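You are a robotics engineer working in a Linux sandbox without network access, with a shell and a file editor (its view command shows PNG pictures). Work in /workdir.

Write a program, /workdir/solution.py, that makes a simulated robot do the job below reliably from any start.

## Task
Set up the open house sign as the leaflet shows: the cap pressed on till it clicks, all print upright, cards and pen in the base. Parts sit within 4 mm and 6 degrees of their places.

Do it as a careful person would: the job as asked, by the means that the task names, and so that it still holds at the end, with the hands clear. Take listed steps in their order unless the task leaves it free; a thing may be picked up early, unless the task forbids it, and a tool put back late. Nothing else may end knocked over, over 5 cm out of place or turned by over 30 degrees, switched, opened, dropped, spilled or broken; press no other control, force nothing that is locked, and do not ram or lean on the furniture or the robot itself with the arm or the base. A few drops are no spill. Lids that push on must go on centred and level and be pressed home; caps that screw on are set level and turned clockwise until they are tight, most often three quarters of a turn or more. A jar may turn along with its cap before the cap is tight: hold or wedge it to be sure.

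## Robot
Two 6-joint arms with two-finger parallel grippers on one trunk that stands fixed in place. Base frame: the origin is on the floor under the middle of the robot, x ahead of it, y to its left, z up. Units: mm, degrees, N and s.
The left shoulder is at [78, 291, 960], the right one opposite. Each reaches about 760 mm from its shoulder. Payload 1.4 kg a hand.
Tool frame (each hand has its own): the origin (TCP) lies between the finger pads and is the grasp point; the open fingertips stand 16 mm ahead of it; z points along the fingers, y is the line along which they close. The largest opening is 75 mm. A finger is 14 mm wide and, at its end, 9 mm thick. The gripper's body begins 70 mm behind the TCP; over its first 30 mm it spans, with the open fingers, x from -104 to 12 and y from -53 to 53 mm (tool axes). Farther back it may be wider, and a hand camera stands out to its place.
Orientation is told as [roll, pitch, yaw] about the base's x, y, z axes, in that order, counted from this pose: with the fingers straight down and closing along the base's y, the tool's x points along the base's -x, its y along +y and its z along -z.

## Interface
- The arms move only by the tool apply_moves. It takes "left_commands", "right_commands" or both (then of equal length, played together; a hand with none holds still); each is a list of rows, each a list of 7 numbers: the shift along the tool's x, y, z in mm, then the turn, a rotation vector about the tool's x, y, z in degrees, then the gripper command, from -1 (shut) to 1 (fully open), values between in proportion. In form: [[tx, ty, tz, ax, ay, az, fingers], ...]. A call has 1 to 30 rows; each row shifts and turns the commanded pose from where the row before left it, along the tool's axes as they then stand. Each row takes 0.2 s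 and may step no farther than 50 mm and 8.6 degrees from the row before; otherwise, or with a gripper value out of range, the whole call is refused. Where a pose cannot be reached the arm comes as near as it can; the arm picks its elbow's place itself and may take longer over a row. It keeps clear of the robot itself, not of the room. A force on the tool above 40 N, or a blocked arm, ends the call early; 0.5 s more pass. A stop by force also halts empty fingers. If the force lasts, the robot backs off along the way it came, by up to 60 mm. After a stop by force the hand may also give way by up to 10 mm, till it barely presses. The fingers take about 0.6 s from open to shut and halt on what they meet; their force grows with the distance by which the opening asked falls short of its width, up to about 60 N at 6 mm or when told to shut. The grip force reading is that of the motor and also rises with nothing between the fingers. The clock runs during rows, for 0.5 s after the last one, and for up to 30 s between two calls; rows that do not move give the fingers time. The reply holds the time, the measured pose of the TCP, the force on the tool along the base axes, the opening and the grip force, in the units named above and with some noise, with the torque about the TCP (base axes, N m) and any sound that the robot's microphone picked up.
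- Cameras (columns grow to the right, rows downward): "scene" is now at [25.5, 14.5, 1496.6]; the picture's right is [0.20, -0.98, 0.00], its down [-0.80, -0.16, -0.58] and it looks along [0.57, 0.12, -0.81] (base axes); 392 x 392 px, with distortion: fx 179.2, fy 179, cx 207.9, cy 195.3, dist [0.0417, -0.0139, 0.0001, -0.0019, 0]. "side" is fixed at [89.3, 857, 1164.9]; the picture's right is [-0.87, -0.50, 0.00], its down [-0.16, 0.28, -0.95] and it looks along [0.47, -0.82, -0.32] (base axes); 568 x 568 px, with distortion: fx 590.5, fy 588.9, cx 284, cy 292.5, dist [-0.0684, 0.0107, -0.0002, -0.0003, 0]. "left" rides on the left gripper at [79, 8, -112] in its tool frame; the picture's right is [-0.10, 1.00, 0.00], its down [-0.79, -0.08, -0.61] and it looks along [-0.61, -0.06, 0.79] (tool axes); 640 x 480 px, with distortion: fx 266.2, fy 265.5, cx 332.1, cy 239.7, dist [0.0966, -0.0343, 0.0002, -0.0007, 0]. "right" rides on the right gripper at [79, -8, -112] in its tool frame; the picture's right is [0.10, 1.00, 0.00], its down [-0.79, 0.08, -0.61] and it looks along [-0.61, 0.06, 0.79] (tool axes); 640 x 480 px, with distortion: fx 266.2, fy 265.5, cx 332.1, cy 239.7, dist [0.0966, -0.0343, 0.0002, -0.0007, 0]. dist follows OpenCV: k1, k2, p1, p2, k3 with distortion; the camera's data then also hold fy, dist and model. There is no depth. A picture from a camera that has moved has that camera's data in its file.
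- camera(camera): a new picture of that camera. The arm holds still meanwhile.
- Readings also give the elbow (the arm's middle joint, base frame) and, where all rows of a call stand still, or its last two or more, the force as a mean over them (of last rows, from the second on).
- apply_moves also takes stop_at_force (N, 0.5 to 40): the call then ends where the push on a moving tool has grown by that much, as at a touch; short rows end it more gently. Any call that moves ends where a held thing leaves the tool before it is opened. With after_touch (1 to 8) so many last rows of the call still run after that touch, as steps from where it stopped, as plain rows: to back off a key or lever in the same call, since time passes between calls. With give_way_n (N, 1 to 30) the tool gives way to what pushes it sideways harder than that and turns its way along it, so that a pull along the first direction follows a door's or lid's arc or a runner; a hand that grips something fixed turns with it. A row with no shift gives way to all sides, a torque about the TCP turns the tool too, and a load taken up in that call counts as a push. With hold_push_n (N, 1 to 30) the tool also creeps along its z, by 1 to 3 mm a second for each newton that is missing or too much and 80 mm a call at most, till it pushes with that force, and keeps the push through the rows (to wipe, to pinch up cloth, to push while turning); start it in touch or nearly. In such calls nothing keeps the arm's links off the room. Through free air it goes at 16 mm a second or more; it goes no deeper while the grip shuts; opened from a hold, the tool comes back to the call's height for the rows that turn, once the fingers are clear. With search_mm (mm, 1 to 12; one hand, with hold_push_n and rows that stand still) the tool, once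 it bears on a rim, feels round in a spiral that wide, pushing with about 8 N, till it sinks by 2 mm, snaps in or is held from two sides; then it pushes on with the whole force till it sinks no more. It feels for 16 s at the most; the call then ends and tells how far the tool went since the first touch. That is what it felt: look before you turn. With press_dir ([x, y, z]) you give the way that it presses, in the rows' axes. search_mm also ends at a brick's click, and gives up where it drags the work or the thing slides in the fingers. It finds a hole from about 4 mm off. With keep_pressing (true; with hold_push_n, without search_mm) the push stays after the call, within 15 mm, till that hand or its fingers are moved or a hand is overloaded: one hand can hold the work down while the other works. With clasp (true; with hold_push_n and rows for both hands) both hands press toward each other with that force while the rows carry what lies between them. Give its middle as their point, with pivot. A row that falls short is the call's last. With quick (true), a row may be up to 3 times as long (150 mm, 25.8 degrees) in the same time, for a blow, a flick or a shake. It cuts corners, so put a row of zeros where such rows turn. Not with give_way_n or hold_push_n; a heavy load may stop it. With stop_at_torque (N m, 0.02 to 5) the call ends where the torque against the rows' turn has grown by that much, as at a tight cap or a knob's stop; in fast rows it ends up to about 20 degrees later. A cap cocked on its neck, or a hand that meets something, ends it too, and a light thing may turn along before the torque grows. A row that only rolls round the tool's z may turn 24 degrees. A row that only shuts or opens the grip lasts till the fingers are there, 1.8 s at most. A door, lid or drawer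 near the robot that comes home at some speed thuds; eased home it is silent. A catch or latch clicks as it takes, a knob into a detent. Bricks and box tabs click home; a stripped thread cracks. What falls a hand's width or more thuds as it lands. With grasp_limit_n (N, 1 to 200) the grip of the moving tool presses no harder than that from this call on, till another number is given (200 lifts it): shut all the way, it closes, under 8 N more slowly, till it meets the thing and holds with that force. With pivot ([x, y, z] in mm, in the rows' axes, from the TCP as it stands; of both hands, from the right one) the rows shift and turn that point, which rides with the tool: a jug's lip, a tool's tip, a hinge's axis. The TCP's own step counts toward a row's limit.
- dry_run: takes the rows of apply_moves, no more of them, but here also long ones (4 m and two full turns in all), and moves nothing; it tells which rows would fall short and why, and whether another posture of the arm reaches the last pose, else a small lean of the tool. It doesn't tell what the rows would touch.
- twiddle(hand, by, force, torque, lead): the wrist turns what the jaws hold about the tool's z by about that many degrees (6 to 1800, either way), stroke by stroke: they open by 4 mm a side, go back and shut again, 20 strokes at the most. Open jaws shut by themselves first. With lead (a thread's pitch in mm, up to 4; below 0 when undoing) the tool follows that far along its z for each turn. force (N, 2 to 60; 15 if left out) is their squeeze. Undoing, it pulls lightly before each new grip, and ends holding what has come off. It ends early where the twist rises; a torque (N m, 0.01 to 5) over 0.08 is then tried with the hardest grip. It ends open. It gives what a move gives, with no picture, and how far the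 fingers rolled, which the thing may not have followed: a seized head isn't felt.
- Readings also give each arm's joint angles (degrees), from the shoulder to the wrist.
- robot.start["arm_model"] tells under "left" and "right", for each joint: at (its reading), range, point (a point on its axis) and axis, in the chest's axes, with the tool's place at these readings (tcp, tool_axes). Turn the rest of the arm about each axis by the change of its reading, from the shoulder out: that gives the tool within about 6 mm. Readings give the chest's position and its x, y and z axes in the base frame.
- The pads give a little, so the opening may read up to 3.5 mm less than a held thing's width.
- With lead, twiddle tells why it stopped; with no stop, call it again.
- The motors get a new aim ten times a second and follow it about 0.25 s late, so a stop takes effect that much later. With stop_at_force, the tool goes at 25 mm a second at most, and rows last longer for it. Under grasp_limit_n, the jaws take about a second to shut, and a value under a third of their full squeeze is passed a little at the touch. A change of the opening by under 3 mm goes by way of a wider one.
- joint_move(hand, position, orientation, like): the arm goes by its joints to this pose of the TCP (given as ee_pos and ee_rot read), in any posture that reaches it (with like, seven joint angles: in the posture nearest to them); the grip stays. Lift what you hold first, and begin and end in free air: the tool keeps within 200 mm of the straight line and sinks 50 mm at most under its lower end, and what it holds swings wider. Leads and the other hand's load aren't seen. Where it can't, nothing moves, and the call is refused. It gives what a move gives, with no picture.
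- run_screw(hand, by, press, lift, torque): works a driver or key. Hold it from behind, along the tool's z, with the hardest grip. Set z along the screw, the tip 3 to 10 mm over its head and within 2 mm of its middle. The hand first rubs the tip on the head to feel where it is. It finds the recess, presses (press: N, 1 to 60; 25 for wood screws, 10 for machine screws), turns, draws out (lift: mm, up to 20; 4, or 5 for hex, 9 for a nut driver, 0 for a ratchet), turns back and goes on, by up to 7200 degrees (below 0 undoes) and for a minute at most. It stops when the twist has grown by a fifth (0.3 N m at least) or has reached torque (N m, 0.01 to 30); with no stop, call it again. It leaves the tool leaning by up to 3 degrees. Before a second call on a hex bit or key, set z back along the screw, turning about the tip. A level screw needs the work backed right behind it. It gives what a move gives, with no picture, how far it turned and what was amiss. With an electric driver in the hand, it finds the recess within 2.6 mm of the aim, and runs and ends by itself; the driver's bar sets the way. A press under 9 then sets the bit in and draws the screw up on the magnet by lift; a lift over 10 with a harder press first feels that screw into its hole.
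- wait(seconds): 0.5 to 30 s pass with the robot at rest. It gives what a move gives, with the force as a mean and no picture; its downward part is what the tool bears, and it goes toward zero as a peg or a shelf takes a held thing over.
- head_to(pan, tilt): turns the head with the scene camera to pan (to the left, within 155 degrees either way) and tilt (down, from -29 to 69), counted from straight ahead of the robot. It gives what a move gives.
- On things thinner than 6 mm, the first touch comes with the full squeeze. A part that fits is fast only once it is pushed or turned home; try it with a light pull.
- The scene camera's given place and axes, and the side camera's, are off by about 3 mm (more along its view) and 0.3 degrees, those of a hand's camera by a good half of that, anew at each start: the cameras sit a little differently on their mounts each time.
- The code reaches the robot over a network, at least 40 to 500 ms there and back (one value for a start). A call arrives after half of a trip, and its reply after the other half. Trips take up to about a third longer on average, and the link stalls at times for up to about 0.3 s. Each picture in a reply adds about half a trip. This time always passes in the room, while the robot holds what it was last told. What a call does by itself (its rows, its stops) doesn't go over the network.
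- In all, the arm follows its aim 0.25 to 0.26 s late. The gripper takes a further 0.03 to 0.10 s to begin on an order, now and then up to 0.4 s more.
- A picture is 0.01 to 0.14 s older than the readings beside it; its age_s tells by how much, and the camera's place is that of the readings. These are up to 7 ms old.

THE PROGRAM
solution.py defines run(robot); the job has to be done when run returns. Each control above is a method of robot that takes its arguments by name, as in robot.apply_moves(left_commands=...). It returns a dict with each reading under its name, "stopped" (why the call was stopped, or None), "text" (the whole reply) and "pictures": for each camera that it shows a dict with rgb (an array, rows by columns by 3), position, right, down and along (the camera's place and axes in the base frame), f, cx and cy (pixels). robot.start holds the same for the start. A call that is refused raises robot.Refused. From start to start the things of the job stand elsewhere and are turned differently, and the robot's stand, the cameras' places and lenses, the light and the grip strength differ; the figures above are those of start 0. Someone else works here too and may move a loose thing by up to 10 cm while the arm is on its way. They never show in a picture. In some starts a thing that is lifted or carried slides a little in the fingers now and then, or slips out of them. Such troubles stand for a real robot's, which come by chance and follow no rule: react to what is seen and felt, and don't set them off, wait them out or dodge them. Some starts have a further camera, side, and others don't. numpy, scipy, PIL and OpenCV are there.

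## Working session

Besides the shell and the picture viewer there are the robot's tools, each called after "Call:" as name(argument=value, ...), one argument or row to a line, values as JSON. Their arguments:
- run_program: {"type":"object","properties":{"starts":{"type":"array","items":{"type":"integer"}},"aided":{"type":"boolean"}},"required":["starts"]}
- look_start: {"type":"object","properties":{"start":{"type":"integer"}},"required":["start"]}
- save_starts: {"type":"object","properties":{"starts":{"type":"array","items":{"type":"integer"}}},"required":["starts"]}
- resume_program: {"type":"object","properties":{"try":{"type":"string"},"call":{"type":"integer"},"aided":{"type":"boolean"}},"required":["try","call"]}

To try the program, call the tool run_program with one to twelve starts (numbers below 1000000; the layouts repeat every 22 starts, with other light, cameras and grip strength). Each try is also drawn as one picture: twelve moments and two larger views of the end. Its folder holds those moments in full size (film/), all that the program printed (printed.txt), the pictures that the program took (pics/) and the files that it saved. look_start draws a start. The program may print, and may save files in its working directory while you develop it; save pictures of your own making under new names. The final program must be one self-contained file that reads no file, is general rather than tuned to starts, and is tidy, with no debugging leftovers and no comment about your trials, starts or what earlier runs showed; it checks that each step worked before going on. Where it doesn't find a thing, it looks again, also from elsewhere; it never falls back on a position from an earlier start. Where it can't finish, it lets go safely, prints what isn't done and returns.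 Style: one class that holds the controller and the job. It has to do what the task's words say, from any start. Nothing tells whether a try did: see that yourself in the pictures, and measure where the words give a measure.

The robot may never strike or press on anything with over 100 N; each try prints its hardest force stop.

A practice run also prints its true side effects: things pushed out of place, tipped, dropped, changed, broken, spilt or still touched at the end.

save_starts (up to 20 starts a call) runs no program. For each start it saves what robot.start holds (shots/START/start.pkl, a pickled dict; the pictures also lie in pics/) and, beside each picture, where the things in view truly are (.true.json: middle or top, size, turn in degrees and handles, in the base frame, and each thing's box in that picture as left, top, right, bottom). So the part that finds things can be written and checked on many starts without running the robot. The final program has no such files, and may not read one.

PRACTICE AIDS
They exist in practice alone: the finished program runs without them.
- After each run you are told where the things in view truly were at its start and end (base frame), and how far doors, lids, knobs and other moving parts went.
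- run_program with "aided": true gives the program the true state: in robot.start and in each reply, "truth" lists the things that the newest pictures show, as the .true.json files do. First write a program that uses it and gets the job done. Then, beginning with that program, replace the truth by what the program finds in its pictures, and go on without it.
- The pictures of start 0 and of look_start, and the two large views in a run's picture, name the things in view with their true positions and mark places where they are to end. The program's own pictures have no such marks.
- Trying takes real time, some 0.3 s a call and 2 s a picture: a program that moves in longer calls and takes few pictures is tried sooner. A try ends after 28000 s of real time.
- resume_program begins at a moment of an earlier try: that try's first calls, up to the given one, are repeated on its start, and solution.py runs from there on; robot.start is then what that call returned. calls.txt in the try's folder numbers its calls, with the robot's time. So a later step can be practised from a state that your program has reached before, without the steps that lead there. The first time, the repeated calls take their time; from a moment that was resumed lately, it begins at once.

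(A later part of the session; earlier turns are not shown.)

```bash
cd /workdir; cat src/a_geom.py src/b_shapes.py src/c_vision.py
```

```text
"""Sets up the open house sign: base, post, arm, cap, panel, strip, cards and pen.

The parts' edges are fitted to the pictures, and one Kalman filter keeps both their poses and
the errors of the arms' readings. Grasps, hand-overs and ways are planned from that estimate.
Units are mm, N and degrees; only rotation vectors and twists are in radians.
"""
import collections
import contextlib
import itertools
from types import SimpleNamespace as Record

import cv2
import numpy as np
from scipy import ndimage
from scipy.linalg import block_diag
from scipy.spatial.transform import Rotation

X, Y, Z = np.eye(3)
HANDS = ('left', 'right')
OTHER = {'left': 'right', 'right': 'left'}
TABLE = 740.
BASE_TOP = TABLE + 38


# ---------------------------------------------------------------- rigid motions

def unit(v):
    v = np.asarray(v, float)
    return v / np.maximum(np.linalg.norm(v, axis=-1, keepdims=True), 1e-12)


def skew(v):
    return np.cross(np.eye(3), np.asarray(v, float)[..., None, :])


def shift(offset):
    offset = np.asarray(offset, float)
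    pose = np.tile(np.eye(4), offset.shape[:-1] + (1, 1))
    pose[..., :3, 3] = offset
    return pose


def turn(axis, degrees):
    angle = np.radians(degrees)[..., None, None]
    k = skew(axis)
    pose = shift(np.zeros(angle.shape[:-2] + (3,)))
    pose[..., :3, :3] += np.sin(angle) * k + (1 - np.cos(angle)) * (k @ k)
    return pose


def frame(origin, z, towards_x):
    """The pose at origin with this z axis and its x axis as near to towards_x as may be."""
    z = unit(z)
    y = unit(np.cross(z, towards_x))
    pose = shift(origin + 0 * y)
    pose[..., :3, :3] = np.stack(np.broadcast_arrays(np.cross(y, z), y, z), -1)
    return pose


def inverse(pose):
    back = shift(-np.einsum('...ji,...j->...i', pose[..., :3, :3], pose[..., :3, 3]))
    back[..., :3, :3] = np.swapaxes(pose[..., :3, :3], -1, -2)
    return back


def carry(pose, points):
    """Points of the pose's frame in the outer frame; many poses give many sets of points."""
    moved = np.asarray(points, float) @ np.swapaxes(pose[..., :3, :3], -1, -2)
    return moved + (pose[..., None, :3, 3] if np.ndim(points) > 1 else pose[..., :3, 3])


def motion(twist):
    pose = shift(twist[:3])
    pose[:3, :3] = Rotation.from_rotvec(np.array(twist[3:])).as_matrix()
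    return pose


def twist_of(pose):
    return np.r_[pose[:3, 3], Rotation.from_matrix(pose[:3, :3]).as_rotvec()]


def adjoint(pose):
    r = pose[:3, :3]
    return np.block([[r, skew(pose[:3, 3]) @ r], [0 * r, r]])


def spread(mm, degrees):
    """Standard deviations of a twist."""
    return np.r_[np.broadcast_to(mm, 3), np.radians(np.broadcast_to(degrees, 3))]


def apart(a, b, point=(0, 0, 0)):
    """How far two poses differ: in mm at the point, and in degrees."""
    cosine = (np.einsum('...ij,...ij->...', a[..., :3, :3], b[..., :3, :3]) - 1) / 2
    return (np.linalg.norm(carry(a, point) - carry(b, point), axis=-1),
            np.degrees(np.arccos(np.clip(cosine, -1, 1))))


# ---------------------------------------------------------------- the arms

SIDE = {'left': -1, 'right': 1}
SHOULDER = {hand: np.array([60., -300. * side, 960.]) for hand, side in SIDE.items()}
LINKS = np.array([[0, 0, 0], [20, 0, 0], [0, 0, 264], [-60, 0, 245], [0, 0, 74], [0, 0, 0.]])
TCP = np.array([44, 0, 166.3])
LIMITS = np.array([[-148, 173], [-88, 118], [2, 175], [-88, 88], [2, 178], [-118, 118.]])
STIFFNESS = np.array([80, 80, 80, 10, 10, 10.])           # N m per radian
FRICTION = np.array([[.4, .33, .3, 1.1, .97, .85], [0, .135, .14, .2, 0, 0]])   # degrees of lag: plain, per N m
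JERK = np.array([.12, .27, .35, .28, .15, .17])           # degrees by which a sticking joint misses its aim
URGE = np.array([.6, 1, 1, 2, 1.5, 1.5])                  # degrees by which a joint that falls short may aim farther
SWEEP = np.array([1, 1, .7, .4, .4, .2])                  # how much a degree of each joint moves the arm
FINGERS_DOWN = np.diag([-1., 1., -1.])
FINGERTIP = 16.
OPEN = 75.


def chain(hand, q):
    """The tool's pose, and a point and the axis of each joint, for joint angles q."""
    side = SIDE[hand]
    pose = shift(SHOULDER[hand])
    points, axes = [], []
    for j, axis in enumerate((Z * side, Y, Y, Y, X * side, Z * side)):
        pose = pose @ shift(LINKS[j]) @ turn(axis, q[..., j] - (90 if j == 4 else 0))
        points.append(pose[..., :3, 3])
        axes.append(pose[..., :3, :3] @ axis)
    return pose @ shift(TCP), np.stack(points, -2), np.stack(axes, -2)


def jacobian(hand, q, point):
    """Speed of a point that rides with the tool, and the tool's spin, per radian of each joint."""
    _, points, axes = chain(hand, q)
    return np.vstack([np.cross(axes, point - points).T, axes.T])


def solve_joints(hand, pose):
    """Joint angles for poses of the tool, and the mm that the elbow could still stretch."""
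    mirror = np.array([1, SIDE[hand], 1])
    x, z = pose[..., :3, 0] * mirror, pose[..., :3, 2] * mirror
    wrist = (pose[..., :3, 3] - SHOULDER[hand]) * mirror - TCP[2] * z - TCP[0] * x
    pan = np.arctan2(wrist[..., 1], wrist[..., 0])
    c, s = np.cos(pan), np.sin(pan)
    (z_out, z_side), (x_out, x_side) = [(v[..., 0] * c + v[..., 1] * s, v[..., 1] * c - v[..., 0] * s)
                                        for v in (z, x)]
    pitch = np.arctan2(-z[..., 2], z_out)
    swing = -np.arcsin(np.clip(z_side, -1, 1))
    c, s = np.cos(pitch), np.sin(pitch)
    roll = np.arctan2((x_out * c - x[..., 2] * s) * np.sin(swing) + x_side * np.cos(swing),
                      -x_out * s - x[..., 2] * c)
    out = np.hypot(wrist[..., 0], wrist[..., 1]) - LINKS[1, 0] - LINKS[4, 2] * c
    up = wrist[..., 2] + LINKS[4, 2] * s
    upper, fore, span = LINKS[2, 2], np.linalg.norm(LINKS[3]), np.hypot(out, up)
    bend = np.arccos(np.clip((span ** 2 - upper ** 2 - fore ** 2) / (2 * upper * fore), -1, 1))
    lift = np.arctan2(out, up) - np.arctan2(fore * np.sin(bend), upper + fore * np.cos(bend))
    elbow = bend + np.arctan2(-LINKS[3, 0], LINKS[3, 2])
    q = np.stack([pan, lift, elbow, pitch + np.pi / 2 - lift - elbow, swing + np.pi / 2, roll], -1)
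    return np.degrees(q), upper + fore - span


def gravity_torque(points, axes, tool):
    """The arm's own weight about each joint, N m."""
    masses = ((1, 1.2, points[..., 1:3, :].mean(-2)), (2, 1., points[..., 2:4, :].mean(-2)),
              (4, .5, points[..., 4, :]), (5, .9, carry(tool, (-44, 0, -100))))
    return sum((np.arange(6) <= last) * (np.cross(centre[..., None, :] - points, -Z) * axes).sum(-1) * kg * 9.81e-3
               for last, kg, centre in masses)


# ---------------------------------------------------------------- shapes
# A part's frame has x to the right, y to the back and z up, as it stands in the finished sign.

# Brightness, warmth and redness beside the table's, as logarithms: means, then spreads.
COLOURS = {'table': ((.03, 0, -.01), (.25, .07, .025)), 'paper': ((.25, -.38, -.02), (.42, .15, .04)),
           'brown': ((-.62, .06, .12), (.33, .15, .05)), 'hole': ((-1.45, .08, .2), (.5, .25, .1)),
           'gold': ((-.4, .45, -.06), (.4, .35, .08)), 'black': ((-1.25, -.3, .03), (.35, .18, .06)),
           'navy': ((-.85, -.7, .14), (.35, .22, .13)), 'red': ((-.75, .7, .65), (.35, .25, .2))}
HUES = list(COLOURS) + ['white']


def quad(x0, x1, y0, y1, z):
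    return np.array([[x0, y0, z], [x1, y0, z], [x1, y1, z], [x0, y1, z]], float)


def square(width, z, x=0, y=0):
    return quad(x - width / 2, x + width / 2, y - width / 2, y + width / 2, z)


def circle(centre, radius, u, v):
    angles = np.arange(12) * np.pi / 6
    return centre + radius * 1.023 * (np.outer(np.cos(angles), u) + np.outer(np.sin(angles), v))


def edge(a, b, face=0 * Z, other_face=0 * Z, radii=(0, 0), outline=False):
    """A row: the ends, the normals of the faces beside it, a rod's radii, whether only an outline shows."""
    return np.r_[a, b, face, other_face, radii, outline]


def dots(points, colour, face, other_face=None):
    """Rows: a place and its colour. With two faces, a place beside their edge that lacks the colour."""
    rest = np.r_[face, face if other_face is None else other_face, HUES.index(colour), other_face is None]
    return [np.r_[point, rest] for point in points]


def piece(edges=(), solids=(), boxes=(), marks=()):
    return Record(edges=list(edges), solids=list(solids), boxes=list(boxes), dots=list(marks))


def prism(low, high, colour=None, draw='bottom top sides', outline=False):
    """The convex solid between two quads."""
    corners = np.vstack([low, high])
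    faces = [low, high] + [np.array([low[i - 1], low[i], high[i], high[i - 1]]) for i in range(4)]
    normals = [unit(np.cross(f[2] - f[0], f[3] - f[1])) for f in faces]
    normals = [n * np.sign(n @ (f.mean(0) - corners.mean(0))) for n, f in zip(normals, faces)]
    made = piece(solids=[[np.r_[n, n @ f[0]] for n, f in zip(normals, faces)]],
                 boxes=[[corners.min(0), corners.max(0)]])

    def fractions(a, b):
        count = min(int(np.linalg.norm(b - a) / 22) + 1, 6)
        return (np.arange(count)[:, None] + .5) / count

    for i in range(4):
        for kind, a, b, m, n in (('bottom', low[i - 1], low[i], 0, 2 + i), ('top', high[i - 1], high[i], 1, 2 + i),
                                 ('sides', low[i], high[i], 2 + i, 2 + (i + 1) % 4)):
            if kind in draw:
                made.edges.append(edge(a, b, normals[m], normals[n], outline=outline))
            if colour and (kind in draw or not draw):
                beside = a + (b - a) * fractions(a, b) + 4 * (normals[m] + normals[n])
                made.dots += dots(beside, colour, normals[m], normals[n])
    for f, n in zip(faces, normals):
        if colour and min(np.linalg.norm(f[1] - f[0]), np.linalg.norm(f[2] - f[1])) > 8:
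            made.dots += dots([(f[0] * (1 - s) + f[1] * s) * (1 - t) + (f[3] * (1 - s) + f[2] * s) * t
                               for s in fractions(f[0], f[1]) for t in fractions(f[1], f[2])], colour, n)
    return made


def block(x0, x1, y0, y1, z0, z1, *args, **kwargs):
    return prism(quad(x0, x1, y0, y1, z0), quad(x0, x1, y0, y1, z1), *args, **kwargs)


def rim(corners):
    return piece(edge(a, b, Z, Z) for a, b in zip(corners, np.roll(corners, 1, 0)))


def rod(points, *radii):
    radii = np.broadcast_to(radii, 2)
    return piece(edge(a, b, radii=radii * s) for a, b in zip(points, points[1:]) for s in (1, -1))


def paint(colour, face, *points):
    return piece(marks=dots(points, colour, face))


def shape(*pieces, boxes=None):
    """Edges and coloured dots for the cameras, solids that hide things, boxes and balls that collide."""
    made = Record(**{key: np.array([row for p in pieces for row in getattr(p, key)], float)
                     for key in ('edges', 'solids', 'boxes', 'dots')})
    if boxes is not None:
        made.boxes = np.array(boxes, float)
    made.dots = made.dots.reshape(-1, 11)
    depth = (np.einsum('sfk,nk->nsf', made.solids[..., :3], made.dots[:, :3]) - made.solids[..., 3]).max(2)
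    made.dots = made.dots[np.where(made.dots[:, 10] > 0, depth.min(1) > -.5, depth.min(1) > 3)]
    low, high = made.boxes[:, 0].min(0), made.boxes[:, 1].max(0)
    made.centre = (low + high) / 2
    made.corners = np.array([c for box in made.boxes for c in itertools.product(*box.T)])
    made.points = np.unique([p for a, b in made.boxes for p in itertools.product(
        *[np.linspace(s, t, int((t - s) / 40) + 2) for s, t in zip(a, b)])], axis=0)
    return made


SOCKET = np.array([-90, 22, 38.])
SLOT = np.array([-5, -30, 38.])
PEN_HOLE = np.array([100, -30, 38.])
RINGS = np.array([[-50, 0, 127.], [50, 0, 127.]])
PEGS = np.array([[[x, -7, 12], [x, -27, 17.5]] for x in (65, 165)])

SHAPES = {
    'base': shape(block(-125, 125, -55, 55, 0, 38, 'brown'), rim(square(26.8, 38, *SOCKET[:2])),
                  rim(quad(-50.75, 40.75, -38.8, -21.2, 38)), rim(circle(PEN_HOLE, 6.9, X, Y)),
                  paint('hole', Z, *square(10, 38, *SOCKET[:2]), PEN_HOLE, *(SLOT + np.outer(range(-36, 37, 12), X))),
                  boxes=[[(-125, -21, 0), (125, 55, 38)], [(-125, -55, 0), (125, -39, 38)],
                         [(-125, -55, 0), (-51, 55, 38)], [(41, -55, 0), (125, 55, 38)]]),
    'leaflet': shape(block(-210, 210, 0, 3, 0, 304, None, outline=True),
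                     paint('paper', -Y, *[(x, 0, z) for x in (-200, -150, -60, -20) for z in range(15, 100, 20)],
                           *[(x, 0, z) for x in (-203, 203) for z in range(20, 300, 30)]),
                     paint('brown', -Y, *[(x, 0, z) for x in (45, 70, 150, 175) for z in (22, 34, 72)]),
                     piece(marks=dots([(x, 0, -14) for x in range(-200, 201, 25)]
                                      + [(x, 0, z) for x in (-220, 220) for z in range(20, 300, 30)], 'paper', -Y, Y))),
    'panel': shape(block(-80, 80, -1.5, 1.5, 0, 104.5, 'navy', outline=True),
                   *[rod(circle(ring, 8.3, X, Z)[np.arange(-2, 9)], 2.5) for ring in RINGS],
                   *[rod([ring - 21 * Z, ring - 12 * Z], 4) for ring in RINGS],
                   paint('gold', -Y, *[ring + offset for ring in RINGS for offset in (8.4 * X, -8.4 * X, -14 * Z)]),
                   boxes=[[(-80, -2.5, 0), (80, 2.5, 105)]] + [[r + (-11, -2.5, -22), r + (11, 2.5, 11)] for r in RINGS]),
    'strip': shape(block(-75, 75, -2, 2, 0, 42, 'red', outline=True)),
    'arm': shape(prism(square(32, 0), square(32, 35), 'white'), rim(square(19, 35)),
                 block(-40, -15, -7, 7, 0, 23.7, 'white'), block(15, 205, -7, 7, 0, 23.7, 'white'),
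                 *[block(x, x + 13, -5.5, 5.5, 24, 46, 'gold', '') for x in (36.5, 181)],
                 *[rod(peg, 2.9) for peg in PEGS],
                 piece(boxes=[[peg.min(0) - (3, 0, 3), peg.max(0) + (3, 0, 3)] for peg in PEGS])),
    'post': shape(prism(square(22.5, 0), square(25.9, 2), None, 'bottom'), prism(square(25.9, 2), square(25.9, 200), 'white'),
                  prism(square(17.9, 199), square(17.9, 253), 'white', 'top sides'),
                  prism(square(17.9, 253), square(15, 255), None, 'top')),
    'cards': shape(block(-44.5, 44.5, -8, 8, 0, 51, 'white'), paint('navy', -Y, (0, -8, 41), (-2, -8, 40), (2, -8, 40))),
    'pen': shape(rod([Z, 9 * Z], 1.2, 4), rod([9 * Z, 18 * Z], 4, 5.75), rod([18 * Z, 127 * Z], 5.75), rod([128 * Z, 133 * Z], 5.3, 2.8),
                 piece(edge(z * Z + 5.4 * v - 2.5 * u, z * Z + 5.4 * v + 2.5 * u, v, v)
                       for u, v in ((X, Y), (X, -Y), (Y, X), (Y, -X)) for z in (18, 77.5, 83.3)),
                 prism(square(9, 19), square(9, 132), None, ''), prism(square(2, 0), square(9, 19), None, ''),
                 paint('gold', -Y, (0, -3, 9), (0, -4.6, 80.5), *[(x, -4.3, z) for x in (-2, 2) for z in (12, 15)]),
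                 paint('black', -Y, *[(x, -4.6, z) for x in (-2.5, 2.5) for z in (25, 40, 55, 70, 91, 103, 115, 126)]),
                 piece(marks=dots([(x, 0, z) for x in (-15, 15) for z in (10, 45, 65, 85, 125)]
                                  + [(0, 0, z) for z in (-10, -4, 140, 146)], 'black', -Y, Y))),
< truncated lines 308-405 >
...4 - planes[:, :3] @ eye)[:, None] / np.where(abs(slope) < 1e-9, 1e-9, slope)
        blocked |= np.where(slope < 0, at, 0).max(0).clip(0) < np.where(slope < 0, 1, at).min(0).clip(max=1)
    return blocked


def develop(picture):
    """Adds the burnt-out pixels, linear light, log colours and, for eight directions, the distance to the nearest edge."""
    rgb = picture['rgb'].astype(np.float32)
    picture['burnt'] = np.float32(rgb.min(2) > 248)
    picture['light'] = cv2.GaussianBlur((rgb / 255) ** 2.2, (0, 0), .6)
    soft = cv2.GaussianBlur(rgb, (0, 0), .7)
    red, green, blue = cv2.split(np.log(soft + 8))
    picture['colour'] = np.dstack([(red + green + blue) / 3, red - blue, red - 1.5 * green + .5 * blue])
    red, green, blue = cv2.split(np.log(soft + 25))
    tones = np.dstack([(red + green + blue) / 3, red - blue, (red + blue) / 2 - green])
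    gx, gy = cv2.Sobel(tones, -1, 1, 0) / 8, cv2.Sobel(tones, -1, 0, 1) / 8
    xx, yy, xy = (gx * gx).sum(2), (gy * gy).sum(2), (gx * gy).sum(2)
    angle = np.arctan2(2 * xy, xx - yy) / 2
    size = 1000 * np.sqrt((xx + yy + np.hypot(xx - yy, 2 * xy)) / 2)
    edges = cv2.Canny((size * np.cos(angle)).astype(np.int16), (size * np.sin(angle)).astype(np.int16),
                      22, 40, L2gradient=True) > 0
    picture['distance'] = np.stack([
        cv2.distanceTransform(np.uint8(~(edges & (abs(np.sin(angle - k * np.pi / 8)) < .36))), cv2.DIST_L2, 3)
        for k in range(8)])
    return picture


def edge_samples(picture, lens, model, pose, solids):
    """Points on the model's visible edges: pixel, normal, edge number and pixels per twist of the pose."""
    eye = carry(inverse(pose), lens[:3, 3])
    a, b, radii = model.edges[:, :3], model.edges[:, 3:6], model.edges[:, 12:14]
    side = unit(np.cross(b - a, a - eye))
    a, b = a + side * radii[:, :1], b + side * radii[:, 1:]
    counts = np.linalg.norm(np.cross(b - a, unit(a + b - 2 * eye)), axis=1) / np.linalg.norm((a + b) / 2 - eye, axis=1)
    counts = np.clip(np.round(counts * picture['f'] / 4.5), 0, 24).astype(int)
    which = np.repeat(np.arange(len(a)), counts)
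    share = (np.arange(len(which)) - (counts.cumsum() - counts)[which] + .7) / (counts[which] + .4)
    local, along = a[which] + (b - a)[which] * share[:, None], unit(b - a)[which]
    rows, view = model.edges[which], unit(eye - local)
    one, two = (rows[:, 6:9] * view).sum(1), (rows[:, 9:12] * view).sum(1)
    shown = np.where(rows[:, 14] > 0, one * two < 0, (np.maximum(one, two) > .08) | (rows[:, 12] != 0))
    seen_from = inverse(pose) @ lens
    pixels = project(picture, seen_from, local)
    shown &= inside_picture(picture, pixels) & ((local - eye) @ seen_from[:3, 2] > 30)
    shown[shown] = ~hidden(lens[:3, 3], carry(pose, local[shown]), np.vstack([solids, placed(model.solids, pose)]))
    local, along, pixels = local[shown], along[shown], pixels[shown]
    slope = np.stack([(project(picture, seen_from, local + .1 * axis) - pixels) / .1 for axis in (X, Y, Z)], -1)
    tangent = unit(np.einsum('nik,nk->ni', slope, along))
    return Record(pixels=pixels, normal=np.c_[-tangent[:, 1], tangent[:, 0]], which=which[shown],
                  slope=np.concatenate([slope, np.cross(local[:, None], slope)], -1))


def trust(samples):
    """The weight of each sample's offset; the errors along one edge are partly the same."""
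    return 1 / (.3 ** 2 + .17 ** 2 * np.bincount(samples.which, minlength=1)[samples.which])


def swarm(picture, samples, root, rng):
    """The twist, within the prior whose covariance is root root', that lays the samples on edges."""
    rows, columns = picture['rgb'].shape[:2]
    some = rng.permutation(len(samples.pixels))[:200]
    kind = np.round(np.arctan2(*samples.normal[some].T[::-1]) / (np.pi / 8)).astype(int) % 8
    weight = np.bincount(samples.which)[samples.which[some]] ** -.5
    slope = (samples.slope[some] @ root).reshape(-1, 6)
    stiffness = slope.T @ slope / len(slope)
    width = np.sqrt(np.trace(stiffness))
    tries = np.vstack([np.zeros(6), rng.normal(size=(3000 if width > 4 else 600, 6))])
    for blur in np.geomspace(max(width / 3, 1.8), 1.3, 6 if width > 4 else 3):
        at = np.rint(samples.pixels[some] + (tries @ slope.T).reshape(len(tries), -1, 2)).astype(int)
        gap = picture['distance'][kind, at[..., 1].clip(0, rows - 1), at[..., 0].clip(0, columns - 1)]
        score = 1 / (1 + (gap / blur) ** 2) @ weight / weight.sum() - .005 * (tries ** 2).sum(1)
        best = tries[np.argsort(-score)[:25]]
        scatter = np.linalg.cholesky(np.linalg.inv(stiffness * (2 / blur) ** 2 + 4 * np.eye(6)))
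        tries = np.vstack([best, best[rng.integers(0, 25, 800)] + rng.normal(size=(800, 6)) @ scatter.T])
    return root @ best[0]


def edge_offsets(picture, samples, reach):
    """For each sample, how far along its normal the picture has an edge, and how clear that is."""
    steps = np.arange(-reach - 1, reach + 1.01, .5)
    across = samples.pixels[:, None] + samples.normal[:, None] * steps[:, None]
    tangent = samples.normal[:, None, ::-1] * (1, -1)
    profile = np.mean([cv2.remap(picture['light'], np.float32(across + tangent * s), None, cv2.INTER_CUBIC,
                                 borderMode=cv2.BORDER_REPLICATE) for s in (-1.4, 0, 1.4)], 0)
    change = profile[:, 2:] - profile[:, :-2]
    change = np.linalg.norm(change - .4 * change.mean(2, keepdims=True), axis=2)
    change /= 2.2 * (profile.mean((1, 2))[:, None] + .006)
    before, here, after, steps = change[:, :-2], change[:, 1:-1], change[:, 2:], steps[2:-2]
    merit = ((here >= before) & (here > after) & (here > .015)) * here / (here + .05) * np.exp(-1.2 * (steps / reach) ** 2)
    best = np.arange(len(merit)), merit.argmax(1)
    before, here, after = before[best], here[best], after[best]
    return (steps[best[1]] + .25 * (before - after) / np.minimum(before - 2 * here + after, -1e-9),
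            (merit[best] > 0) * here / (here + .03))


def align(picture, lens, model, start, prior, solids, rng):
    """Fits the model's edges near the pose start; None if too little of it is in view."""
    pose, root, firmness = start, np.linalg.cholesky(prior), block_diag(np.linalg.inv(prior), .4 ** -2)
    for share in (1, .3):
        samples = edge_samples(picture, lens, model, pose, solids)
        if len(samples.pixels) < 14:
            return None
        if share * np.sqrt(((samples.slope @ root) ** 2).sum(2).mean()) > 1:
            pose = pose @ motion(swarm(picture, samples, root * share, rng))
    glare = 0.     # how far burnt-out white spreads, beyond the usual half pixel, is fitted with the pose
    for reach in (3, 2, 1.5, 1.5):
        samples = edge_samples(picture, lens, model, pose, solids)
        behind, ahead = [picture['burnt'][tuple(np.rint(samples.pixels + side * samples.normal).astype(int).T[::-1])]
                         for side in (-2.2, 2.2)]
        telling = behind * ahead == 0
        if telling.sum() < 14:
            return None
        samples.pixels += samples.normal * (behind - ahead)[:, None] * (.5 + glare)
        offsets, clarity = edge_offsets(picture, samples, reach)
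        slope = np.c_[np.einsum('ni,nik->nk', samples.normal, samples.slope), behind - ahead]
        so_far, step = np.r_[twist_of(inverse(start) @ pose), glare], np.zeros(7)
        for scale in (reach / 2, reach / 3, reach / 3):
            weight = telling * clarity * trust(samples) / (1 + ((offsets - slope @ step) / scale) ** 2) ** 2
            total = slope.T * weight @ slope + firmness
            step = np.linalg.solve(total, slope.T @ (weight * offsets) - firmness @ so_far)
        pose, glare = pose @ motion(step[:6]), glare + step[6]
    total = total[:6, :6] - np.outer(total[6, :6], total[6, :6]) / total[6, 6]
    matched = (clarity > 0) & (abs(offsets - slope @ step) < .7)
    return Record(pose=pose, information=total - firmness[:6, :6], evidence=total @ (so_far + step)[:6], count=telling.sum(),
                  quality=np.average(matched, weights=telling * np.bincount(samples.which)[samples.which] ** -.5))


def colour_maps(picture, table_colour):
    """For each colour, how sure it is that a pixel has it rather than the table's or some other, from 0 to 1.

    The white parts are told by being cooler than what is around them, for the table's sheen is white too.
    """
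    relative = picture['colour'] - np.float32(table_colour)
    density = np.stack([(1 + (((relative - np.float32(mean)) / np.float32(width)) ** 2).sum(2) / 4) ** -3.5
                        / np.float32(np.prod(width)) for mean, width in COLOURS.values()])
    rivals = 5 + density[0] * np.float32(np.arange(len(density)) > 0)[:, None, None]
    warmth = relative[..., 1].clip(max=0)
    size = int(75 * picture['f'] / max(picture['lens'][2, 3] - TABLE, 200)) | 1
    cooler = cv2.morphologyEx(warmth, cv2.MORPH_CLOSE, np.ones((size, size), np.uint8)) - warmth
    white = (cooler / .2 - .3).clip(0, 1) * (3 + 2.5 * relative[..., 0]).clip(0, 1) * (2 - 14 * relative[..., 2]).clip(0, 1)
    return np.vstack([density / (density + rivals), white[None]])


def pixels_of(picture, points):
    """Rows and columns of points in a prepared picture, and whether they lie in it."""
    pixels = np.rint(project(picture, picture['lens'], points)).astype(int)
    inside = inside_picture(picture, pixels, 0)
    return (pixels[..., 1] * inside, pixels[..., 0] * inside), inside


def colour_at(picture, points, hues):
    """The colour maps' values where the points show, and whether they show apart from, or above, all that is known."""
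    at, inside = pixels_of(picture, points)
    return picture['maps'][(hues, *at)], inside & ~np.where(points[..., 2] > BASE_TOP, picture['tall'][at], picture['known'][at])


def colour_score(pictures, model, poses):
    """Up to 1 for poses whose dots have their colours in the pictures and whose surroundings do not."""
    marks = model.dots
    kinds, points, back = np.c_[marks[:, 10], 1 - marks[:, 10]], carry(poses, marks[:, :3]), inverse(poses)
    count = .08 * kinds.sum(0)
    total = count * (0, .5)
    for picture in pictures:
        view = unit(carry(back, picture['lens'][:3, 3]) - model.centre)
        one, two = view @ marks[:, 3:6].T, view @ marks[:, 6:9].T
        value, shown = colour_at(picture, points, marks[:, 9].astype(int))
        shown &= np.where(marks[:, 10] > 0, one > .15, one * two < 0)
        count, total = count + shown @ kinds, total + value * shown @ kinds
    return total / count @ (1, -1)


def likely_poses(pictures, model, rest, scope, rng):
    """The best few places, by colour, for a model that lies in the pose rest, turned by up to scope from the robot."""
    hue = np.bincount(model.dots[:, 9].astype(int)).argmax()
    centre = carry(rest, np.median(model.dots[(model.dots[:, 9] == hue) & (model.dots[:, 10] > 0), :3], 0))
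    value, shown = np.array([colour_at(picture, SPOTS + centre * Z, hue) for picture in pictures]).swapaxes(0, 1)
    chance = ((value * shown).sum(0) / (shown.sum(0) + 1)) ** 3 + 1e-9
    extent = np.ptp(carry(rest, model.corners), axis=0)[:2]
    size = np.hypot(*extent)
    tries = rng.choice(SPOTS, 3000, p=chance / chance.sum()) + rng.uniform(-1, 1, (3000, 3)) * (5, 5, scope) - (0, 0, TABLE + 90)
    for step in (14, 10, 7, 4, 2.5, 1.5, 0):
        poses = shift(np.c_[tries[:, :2], np.full(len(tries), TABLE)]) @ turn(Z, tries[:, 2]) @ shift(-centre * (1, 1, 0)) @ rest
        scores = colour_score(pictures, model, poses) - (abs((tries[:, 2] + 270) % 360 - 180) > scope)
        best, free = [], np.ones(len(tries), bool)
        while free.any() and len(best) < (14 if step > 5 else 7):
            best.append(np.flatnonzero(free)[scores[free].argmax()])
            gap = tries - tries[best[-1]]
            free &= (np.hypot(gap[:, 0], gap[:, 1]) > size / 4) | (np.cos(np.radians(gap[:, 2])) < .85)
        seeds = np.vstack([tries[best], tries[best[:3]] + (0, 0, 180)])
        noise = rng.normal(size=(len(seeds), 40, 3)) * rng.uniform(size=(len(seeds), 40, 3)) * step
        noise = carry(turn(Z, seeds[:, 2]), noise * np.r_[.6 + extent / 60, 150 / size])
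        tries = np.vstack([seeds, *(seeds[:, None] + noise)])
    return [Record(score=scores[i], pose=poses[i], rest=rest) for i in best]


def propped_pose(pictures, model, pose, rng):
    """The pose round this one, tilted and raised as if something lay under the model, that best fits the colours."""
    best = pose[None]
    for step in np.geomspace(1, .12, 9):
        shifts, turns = rng.normal(size=(2, 400, 3)) * rng.uniform(size=(400, 1)) * step
        about = shift(model.centre) @ turn(unit(turns), 16 * np.linalg.norm(turns, axis=1)) @ shift(-model.centre)
        tries = shift(20 * shifts) @ best[rng.integers(0, len(best), 400)] @ about
        height = carry(tries, model.corners)[..., 2].min(1) - TABLE
        tries = shift(np.outer(-height.clip(max=0), Z)) @ tries
        best = tries[np.argsort(height.clip(0) / 400 - colour_score(pictures, model, tries))[:12]]
    return Record(score=colour_score(pictures, model, best)[0], pose=best[0], rest=None)


def print_upside_down(pictures, model, pose, marks):
    """Whether the faces, in this pose, are darker opposite to the marks (x and z from their middle) than at them."""
    lead, marks = 0, np.array(marks)
    for picture, side in itertools.product(pictures, (-1, 1)):
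        face = np.c_[-side * marks[:, 0], 0 * marks[:, 0], marks[:, 1]]
        tries = np.array([face, -face])[:, None] + np.arange(-3, 4)[:, None, None] * X
        spots = carry(pose, model.centre + side * model.boxes[0, 1, 1] * Y + tries)
        at, inside = pixels_of(picture, spots)
        eye, sight = picture['lens'][:3, 3], picture['lens'][:3, 3] - carry(pose, model.centre)
        if inside.all() and unit(sight) @ pose[:3, 1] * side > .2 and not hidden(eye, spots.reshape(-1, 3), picture['solids']).any():
            lead += picture['colour'][at][..., 0].sum(2).min(1) @ (1, -1) / (sight @ sight)
    return lead > 0


def clutter_boxes(pictures):
    """Boxes round the low things on the table that are not the job's: no picture shows the table through them."""
    cells = SPOTS + np.arange(1, 20)[:, None, None] * GRID * Z
    filled = np.ones(cells.shape[:2], bool)
    for picture in pictures:
        known = cv2.dilate(np.uint8(picture['known'] & ~picture['hands']), np.ones((13, 13))) > 0
        at, inside = pixels_of(picture, cells)
        filled &= ~(inside & ((known | (cv2.blur(picture['maps'][0], (3, 3)) > .4)) & ~picture['hands'])[at])
    height = np.logical_and.accumulate(filled).sum(0)
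    labels, count = ndimage.label(ndimage.binary_opening(((height > 0) & (height < len(cells))).reshape(SPOT_GRID)))
    heaps = [labels.ravel() == label + 1 for label in range(count)]
    return [(SPOTS[heap].min(0), SPOTS[heap].max(0) + np.percentile(height[heap], 90) * GRID * Z)
            for heap in heaps if heap.sum() > 20]
```

```bash
cd /workdir; sed -n 140,200p src/b_shapes.py; sed -n 1,48p src/c_vision.py; cat src/d_job.py
```

```text
                 paint('black', -Y, *[(x, -4.6, z) for x in (-2.5, 2.5) for z in (25, 40, 55, 70, 91, 103, 115, 126)]),
                 piece(marks=dots([(x, 0, z) for x in (-15, 15) for z in (10, 45, 65, 85, 125)]
                                  + [(0, 0, z) for z in (-10, -4, 140, 146)], 'black', -Y, Y))),
    'cap': shape(prism(square(32, 0), square(32, 19), 'white', 'bottom sides'), prism(square(35.7, 18.8), square(35.7, 20.3)),
                 prism(square(35.7, 20.3), square(13, 36), 'white', 'top sides')),
    'holder': shape(block(-90, 90, -45, 45, 0, 18, None, 'top sides'), rim(quad(-82, 82, 25, 31, 18))),
    'pen rest': shape(block(-24, 24, -43, -34, 0, 15, None, ''), block(-24, 24, 35, 45, 0, 15, None, ''),
                      block(-5, 5, -45, 45, 0, 6, None, '')),
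}


def hand_solids(width):
    """What the gripper hides from a camera, in the tool's frame."""
    pieces = [block(-110, 16, -58, 58, -200, -66)]
    for s in (-1, 1):
        def section(x0, x1, thick, z):
            return quad(x0, x1, *sorted((s * (width / 2 - 1.2), s * (width / 2 + thick))), z)
        pieces += [prism(section(-110, 12, 34, -68), section(-38, 9, 18, -14)),
                   prism(section(-38, 9, 18, -15), section(-7, 8, 7, 18))]
    return np.array([p.solids[0] for p in pieces])


# Balls (x, z, radius) that fill one finger, and balls (x, y, z, radius) for the rest of the hand.
FINGER_BALLS = np.array([[-2, 12.5, 3.5], [2, 12.5, 3.5], [1, 5, 4.5], [-8, 5, 4.5], [0, -5, 6], [-14, -5, 6],
                         [-2, -17, 8], [-28, -18, 8], [-5, -32, 11], [-27, -33, 11], [-48, -34, 10],
                         [-8, -48, 14], [-40, -50, 14], [-70, -52, 14], [-93, -58, 13]])
HAND_BALLS = np.array([[x, y, -76, 20] for x in (-86, -46, -6) for y in (-35, 0, 35)]
                      + [[-44, 0, z, 36] for z in (-105, -135)] + [[85, 0, -122, 26], [48, 0, -120, 12], [15, 0, -120, 12]])


def hand_balls(width):
    x, z, radius = FINGER_BALLS.T
    return np.vstack([np.c_[x, s * (width / 2 + radius), z, radius] for s in (-1, 1)] + [HAND_BALLS])


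def arm_balls(hand, points, axes):
    """Centres and radii of balls along the upper arm, the forearm and the wrist, and for the motor beside the wrist."""
    shoulder, elbow, wrist, swing = np.moveaxis(points[..., 1:5, :], -2, 0)
    knee = elbow + .057 * (wrist - elbow) - .231 * np.cross(axes[..., 2, :], wrist - elbow)
    motor = swing - 66 * SIDE[hand] * axes[..., 4, :]
    balls = ([(.4 * shoulder + .6 * elbow, 50), (elbow, 55), (wrist, 52), (swing, 43), (motor, 43), (.7 * motor + .3 * wrist, 44)]
             + [(knee + (wrist - knee) * share, 46) for share in (0, .22, .44, .64, .83)])
    centres, radii = zip(*balls)
    return np.stack(centres, -2), np.array(radii, float)


def box_distance(points, boxes):
    """Signed distance of points from the nearest of the boxes."""
    nearest = np.inf
    for low, high in boxes:
        out = np.maximum(low - points, points - high)
        deepest = np.maximum(np.maximum(out[..., 0], out[..., 1]), out[..., 2])
        out = np.maximum(out, 0)
        nearest = np.minimum(nearest, np.sqrt(np.einsum('...k,...k->...', out, out)) + np.minimum(deepest, 0))
    return nearest


# ---------------------------------------------------------------- pictures

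GOOD_FIT = .58     # the share of a thing's edges that must show in a picture
CLEAR_FIT = .78    # the share that leaves no room for another pose
GRID = 8.          # mm between the spots of the table that are searched
SPOT_GRID = (85, 170)
SPOTS = np.argwhere(np.ones((*SPOT_GRID, 1))) * GRID + (180, -500, TABLE)
FOUND = .2         # the score, by edges and colours, from which a match counts


def project(picture, lens, points):
    """Pixels of points for a camera at the pose lens."""
    local = (points - lens[:3, 3]) @ lens[:3, :3]
    depth = np.maximum(local[..., 2], 1)
    x, y = local[..., 0] / depth, local[..., 1] / depth
    k1, k2, p1, p2 = picture['dist'][:4]
    r2 = np.minimum(x * x + y * y, 2.6)
    gain = 1 + r2 * (k1 + k2 * r2)
    return np.stack([picture['f'] * (x * gain + 2 * p1 * x * y + p2 * (r2 + 2 * x * x)) + picture['cx'],
                     picture['fy'] * (y * gain + 2 * p2 * x * y + p1 * (r2 + 2 * y * y)) + picture['cy']], -1)


def sight_lines(picture, lens, pixels):
    matrix = np.array([[picture['f'], 0, picture['cx']], [0, picture['fy'], picture['cy']], [0, 0, 1]])
    flat = cv2.undistortPoints(np.array(pixels, float).reshape(-1, 1, 2), matrix, np.array(picture['dist']))[:, 0]
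    return unit(np.c_[flat, np.ones(len(flat))] @ lens[:3, :3].T)


def inside_picture(picture, pixels, border=4):
    rows, columns = picture['rgb'].shape[:2]
    return (pixels > border).all(-1) & (pixels < (columns - 1 - border, rows - 1 - border)).all(-1)


def placed(solids, pose):
    normals = solids[..., :3] @ pose[:3, :3].T
    return np.concatenate([normals, (solids[..., 3] + normals @ pose[:3, 3])[..., None]], -1)


def hidden(eye, points, solids):
    """Whether one of the convex solids lies between the eye and each point."""
    blocked = np.zeros(len(points), bool)
    for planes in solids:
        slope = planes[:, :3] @ (points - eye).T
        at = (planes[:, 3] - .4 - planes[:, :3] @ eye)[:, None] / np.where(abs(slope) < 1e-9, 1e-9, slope)
        blocked |= np.where(slope < 0, at, 0).max(0).clip(0) < np.where(slope < 0, 1, at).min(0).clip(max=1)
    return blocked


# ---------------------------------------------------------------- how the parts lie, are held and are joined

def lying(name, attitude, height=0.):
    """The pose over the table's origin of a part that rests in this attitude."""
    return shift(Z * (height - carry(attitude, SHAPES[name].corners)[:, 2].min())) @ attitude


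def level(name, pose, rest):
    """The rest, turned and shifted over the table to come nearest to the pose."""
    r = (pose @ inverse(rest))[:3, :3]
    flat = turn(Z, np.degrees(np.arctan2(r[1, 0] - r[0, 1], r[0, 0] + r[1, 1]))) @ rest
    return shift((carry(pose, SHAPES[name].centre) - carry(flat, SHAPES[name].centre)) * (1, 1, 0)) @ flat


UPRIGHT = np.eye(4)
ON_BACK = turn(X, -90)
AS_LAID_OUT = {'base': UPRIGHT, 'panel': shift(6 * Z), 'leaflet': turn(X, -30), 'post': lying('post', ON_BACK),
               'arm': UPRIGHT, 'cards': lying('cards', ON_BACK), 'strip': shift(6 * Z), 'pen': shift(16 * Z) @ ON_BACK,
               'cap': UPRIGHT}
FACING = {'leaflet': 30, 'panel': 90, 'strip': 90}     # as laid out, they face the robot within so many degrees
FALLEN = {'arm': [turn(Y, 2.7) @ ON_BACK, turn(X, 135), turn(X, 180)], 'cap': [turn(X, -84.4), turn(X, -125.9)],
          'panel': [turn(X, -89.1)], 'strip': [ON_BACK], 'cards': [UPRIGHT, turn(Y, 90)], 'pen': [ON_BACK]}
RESTS = {name: [pose] + [lying(name, attitude) for attitude in FALLEN.get(name, [])] for name, pose in AS_LAID_OUT.items()}
SET_DOWN = ('post', 'arm', 'cap')     # these may be set down for a new grasp
DARK_MARKS = {'cards': [(-2, 15.5), (0, 15.5), (2, 15.5)],     # the logo; the gaps in and between the strip's words
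              'strip': list(itertools.product((-54.5, -6.5, 17, 31), (-2, 0, 2)))}
STANDS = {'panel': ('holder', shift((0, -28, -6))), 'strip': ('holder', shift((0, 28, -6))),
          'pen': ('pen rest', shift((0, 16, 67)) @ inverse(ON_BACK))}
ON_BASE = {name: [shift((BASE_TOP - TABLE) * Z) @ rest for rest in RESTS[name][name in STANDS:]] for name in FALLEN}


def pinches(across, width, spots, towards, tilts, past, room=12., cost=0., leans=(0,)):
    """Grasps that close along across; the fingers point towards, tilted, and end past each spot."""
    rows = []
    for spot, tilt, flip, lean in itertools.product(np.array(spots, float), tilts, (1, -1), leans):
        z = carry(turn(across, tilt), towards)
        grip = frame(spot + z * (past - FINGERTIP), z, np.cross(across * flip, z))
        leaning = shift(spot) @ turn(X, lean) @ shift(-spot) @ grip
        rows.append((grip, leaning, width, min(width + 2 * room, OPEN), cost + lean ** 2 / 12))
    return rows


def grasp_table(name, *groups):
    grip, reach, width, opening, cost = map(np.array, zip(*itertools.chain(*groups)))
    centres, radii = placed_balls(grip, opening)
    free = (box_distance(centres, SHAPES[name].boxes) - radii).min(1) > -.5
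    return Record(grip=grip[free], reach=reach[free], width=width[free], opening=opening[free], cost=cost[free])


def placed_balls(tools, width):
    """Centres and radii of the hand's balls for poses of the tool and openings."""
    shut = hand_balls(0)
    sideways = np.multiply.outer(width, (hand_balls(1) - shut)[:, 1])
    return carry(tools, shut[:, :3]) + sideways[..., None] * tools[..., None, :3, 1], shut[:, 3]


ALL_ROUND = range(0, 360, 15)
GRASPS = {
    'base': grasp_table('base', pinches(Y, 16.2, [(-5, -46.9, 38)], -Z, range(-45, 46, 15), 10, room=4)),
    'post': grasp_table('post', *[pinches(across, 26, [(0, 0, z)], np.cross(across, Z), tilts, 9, cost=abs(z - 115) / 90)
                                  for across in (X, Y) for z in (85, 115, 145)
                                  for tilts in [[t + back for t in range(-40, 41, 10) for back in (0, 180)]]]),
    'arm': grasp_table('arm', pinches(Y, 32, [(0, 0, 20)], -Z, range(-70, 71, 10), 13),
                       pinches(Y, 14, [(100, 0, 13)], -Z, range(-60, 61, 15), 9, cost=1.),
                       pinches(Z, 23.7, [(115, 0, 12)], Y, range(-45, 46, 15), 5, cost=3.),
                       pinches(Y, 14, [(115, 0, 11)], Z, range(-45, 46, 15), 5, cost=3.)),
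    'cap': grasp_table('cap', *[pinches(across, 36, [(0, 0, 19)], -Z, range(-60, 61, 10), 13) for across in (X, Y)],
                       pinches(X, 36, [(0, 0, 19)], Y, range(-15, 31, 15), 9, cost=3.)),
    'panel': grasp_table('panel', pinches(X, 22, RINGS, Y, range(-50, 1, 10), 5, room=9),
                         pinches(X, 22, RINGS, Y, range(-45, 46, 15), 1.5, room=7, cost=6.),
                         pinches(X, 22, RINGS, -Y, range(0, 51, 10), 5, room=9, cost=1.)),
    'strip': grasp_table('strip', *[pinches(Y, 4, [(x, 0, 34)], -Z, range(-75, 76, 15), 9, room=8, cost=abs(x) / 150,
                                            leans=(0, 4, 8, 12)) for x in (-45, 0, 45)],
                         pinches(Z, 42, [(x, 0, 21) for x in (-40, 40)], Y, (-20, 0, 20), 0, cost=3.)),
    'cards': grasp_table('cards', pinches(Z, 51, [(x, 0, 25.5) for x in (-28, 28)], Y, range(-30, 31, 15), 4.5),
                         pinches(Y, 16, [(x, 0, 39) for x in (-25, 0, 25)], -Z, range(-60, 61, 15), 9, room=8)),
    'pen': grasp_table('pen', pinches(X, 11.5, [(0, 0, z) for z in (65, 85)], Y, range(-40, 41, 10), 7),
                       pinches(X, 11.5, [(0, 0, 75)], Y, range(-30, 31, 15), 3, cost=3.),
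                       *[pinches(carry(turn(Z, roll), X), 11.5, [(0, 0, z)], carry(turn(Z, roll), Y), range(-60, 61, 30), 7, cost=1.)
                         for roll in (90., 180., 270.) for z in (50, 110)]),
}

# Two fingertips, set on the face of a part that has fallen flat.
PRESSES = {'panel': grasp_table('panel', pinches(X, 60, [(0, 0, z) for z in (15, 52, 90)], Y, range(-40, 41, 20), -5, room=0),
                                pinches(Z, 60, [(x, 0, 52) for x in (-65, 0, 65)], Y, range(-40, 41, 20), -5, room=0)),
           'strip': grasp_table('strip', pinches(X, 45, [(x, 0, 21) for x in (-40, 0, 40)], Y, range(-40, 41, 20), -5, room=0)),
           'cards': grasp_table('cards', pinches(X, 45, [(0, 0, 25)], Y, range(-40, 41, 20), -11, room=0))}


def join(on, seat, depth, tolerance, mouth=0 * Z, turns=(0,), out=Z, short=0., drop=0., lean=0.,
         enough=2.5, push=8., play=.6, jam=0.):
    """How a part joins another: its mouth comes in against out; it is let go short of its seat, over it and leaning.

    It is in when it lacks less than enough, may be pushed with so many N, and has so many degrees of play.
    Each mm that it is held beside its mouth costs jam.
    """
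    out = unit(out)
    return Record(on=on, seat=shift(seat), let_go=shift(seat + short * out + drop * Z) @ turn(X, lean), depth=depth - short,
                  tolerance=tolerance, mouth=mouth, turns=turn(Z, np.array(turns, float)), out=out,
                  enough=enough, push=push, play=play, jam=jam)


JOINS = {
    'post': join('base', SOCKET - 33 * Z, 33, spread((1.3, 1.3, 3), 2), turns=range(0, 360, 90), enough=5),
    'arm': join('post', 200 * Z, 55, spread((1.1, 1.1, 3), 2), jam=.1),
    'cap': join('post', 239 * Z, 16, spread((1.1, 1.1, 3), 2), turns=range(0, 360, 90), enough=1, push=20, play=.05),
    'panel': join('arm', np.array([115, -9.7, 9.8]) - RINGS.mean(0), 22.4, spread((1.4, 3, 1.4), (6, 1.3, 2)), RINGS.mean(0),
                  (0, 180), PEGS[0, 1] - PEGS[0, 0], short=6, drop=2.9, enough=5, push=0, play=(3, .3, .5)),
    'strip': join('arm', np.array([115, 0, 24.]), 22, spread((1.1, .9, 3), (3, 1.5, .8)), enough=9, push=4),
    'cards': join('base', SLOT - 14.5 * Z, 14.5, spread((1, 1, 3), (3, 2, 1.1)), short=8.5, lean=10, push=4),
    'pen': join('base', PEN_HOLE - 33 * Z, 33, spread((2, 2, 3), (2, 2, 45)), turns=range(0, 360, 20), short=6, enough=6, push=4),
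}


def lineage(name):
    """The part and all that bear it."""
    return [name] + (lineage(JOINS[name].on) if name in JOINS else [])


WEIGHT = {'base': 6., 'post': .8, 'arm': .5, 'cap': .15, 'panel': .6, 'strip': .2, 'cards': .5, 'pen': .2}
SURROUNDINGS = np.array([[(-300, -380, 0), (130, 380, 950)], [(0, 220, 0), (162, 380, 930)], [(0, -380, 0), (162, -220, 930)],
                         [(880, -2000, 0), (2000, 2000, 2000)]], float)     # the robot's body, its arms' feet and the wall
UNSEEN = np.array([[(200, -2000, 0), (900, 2000, 890)], [(640, -2000, 0), (900, 2000, 1020)]], float)
EASY_JOB = 54     # a cost of the whole job below which the base stays where it is
BLAME = 16        # what a grasp costs more for each time that it came to nothing
PARKED = np.array([-45, 0, 90, 70, 90, 0.])
```

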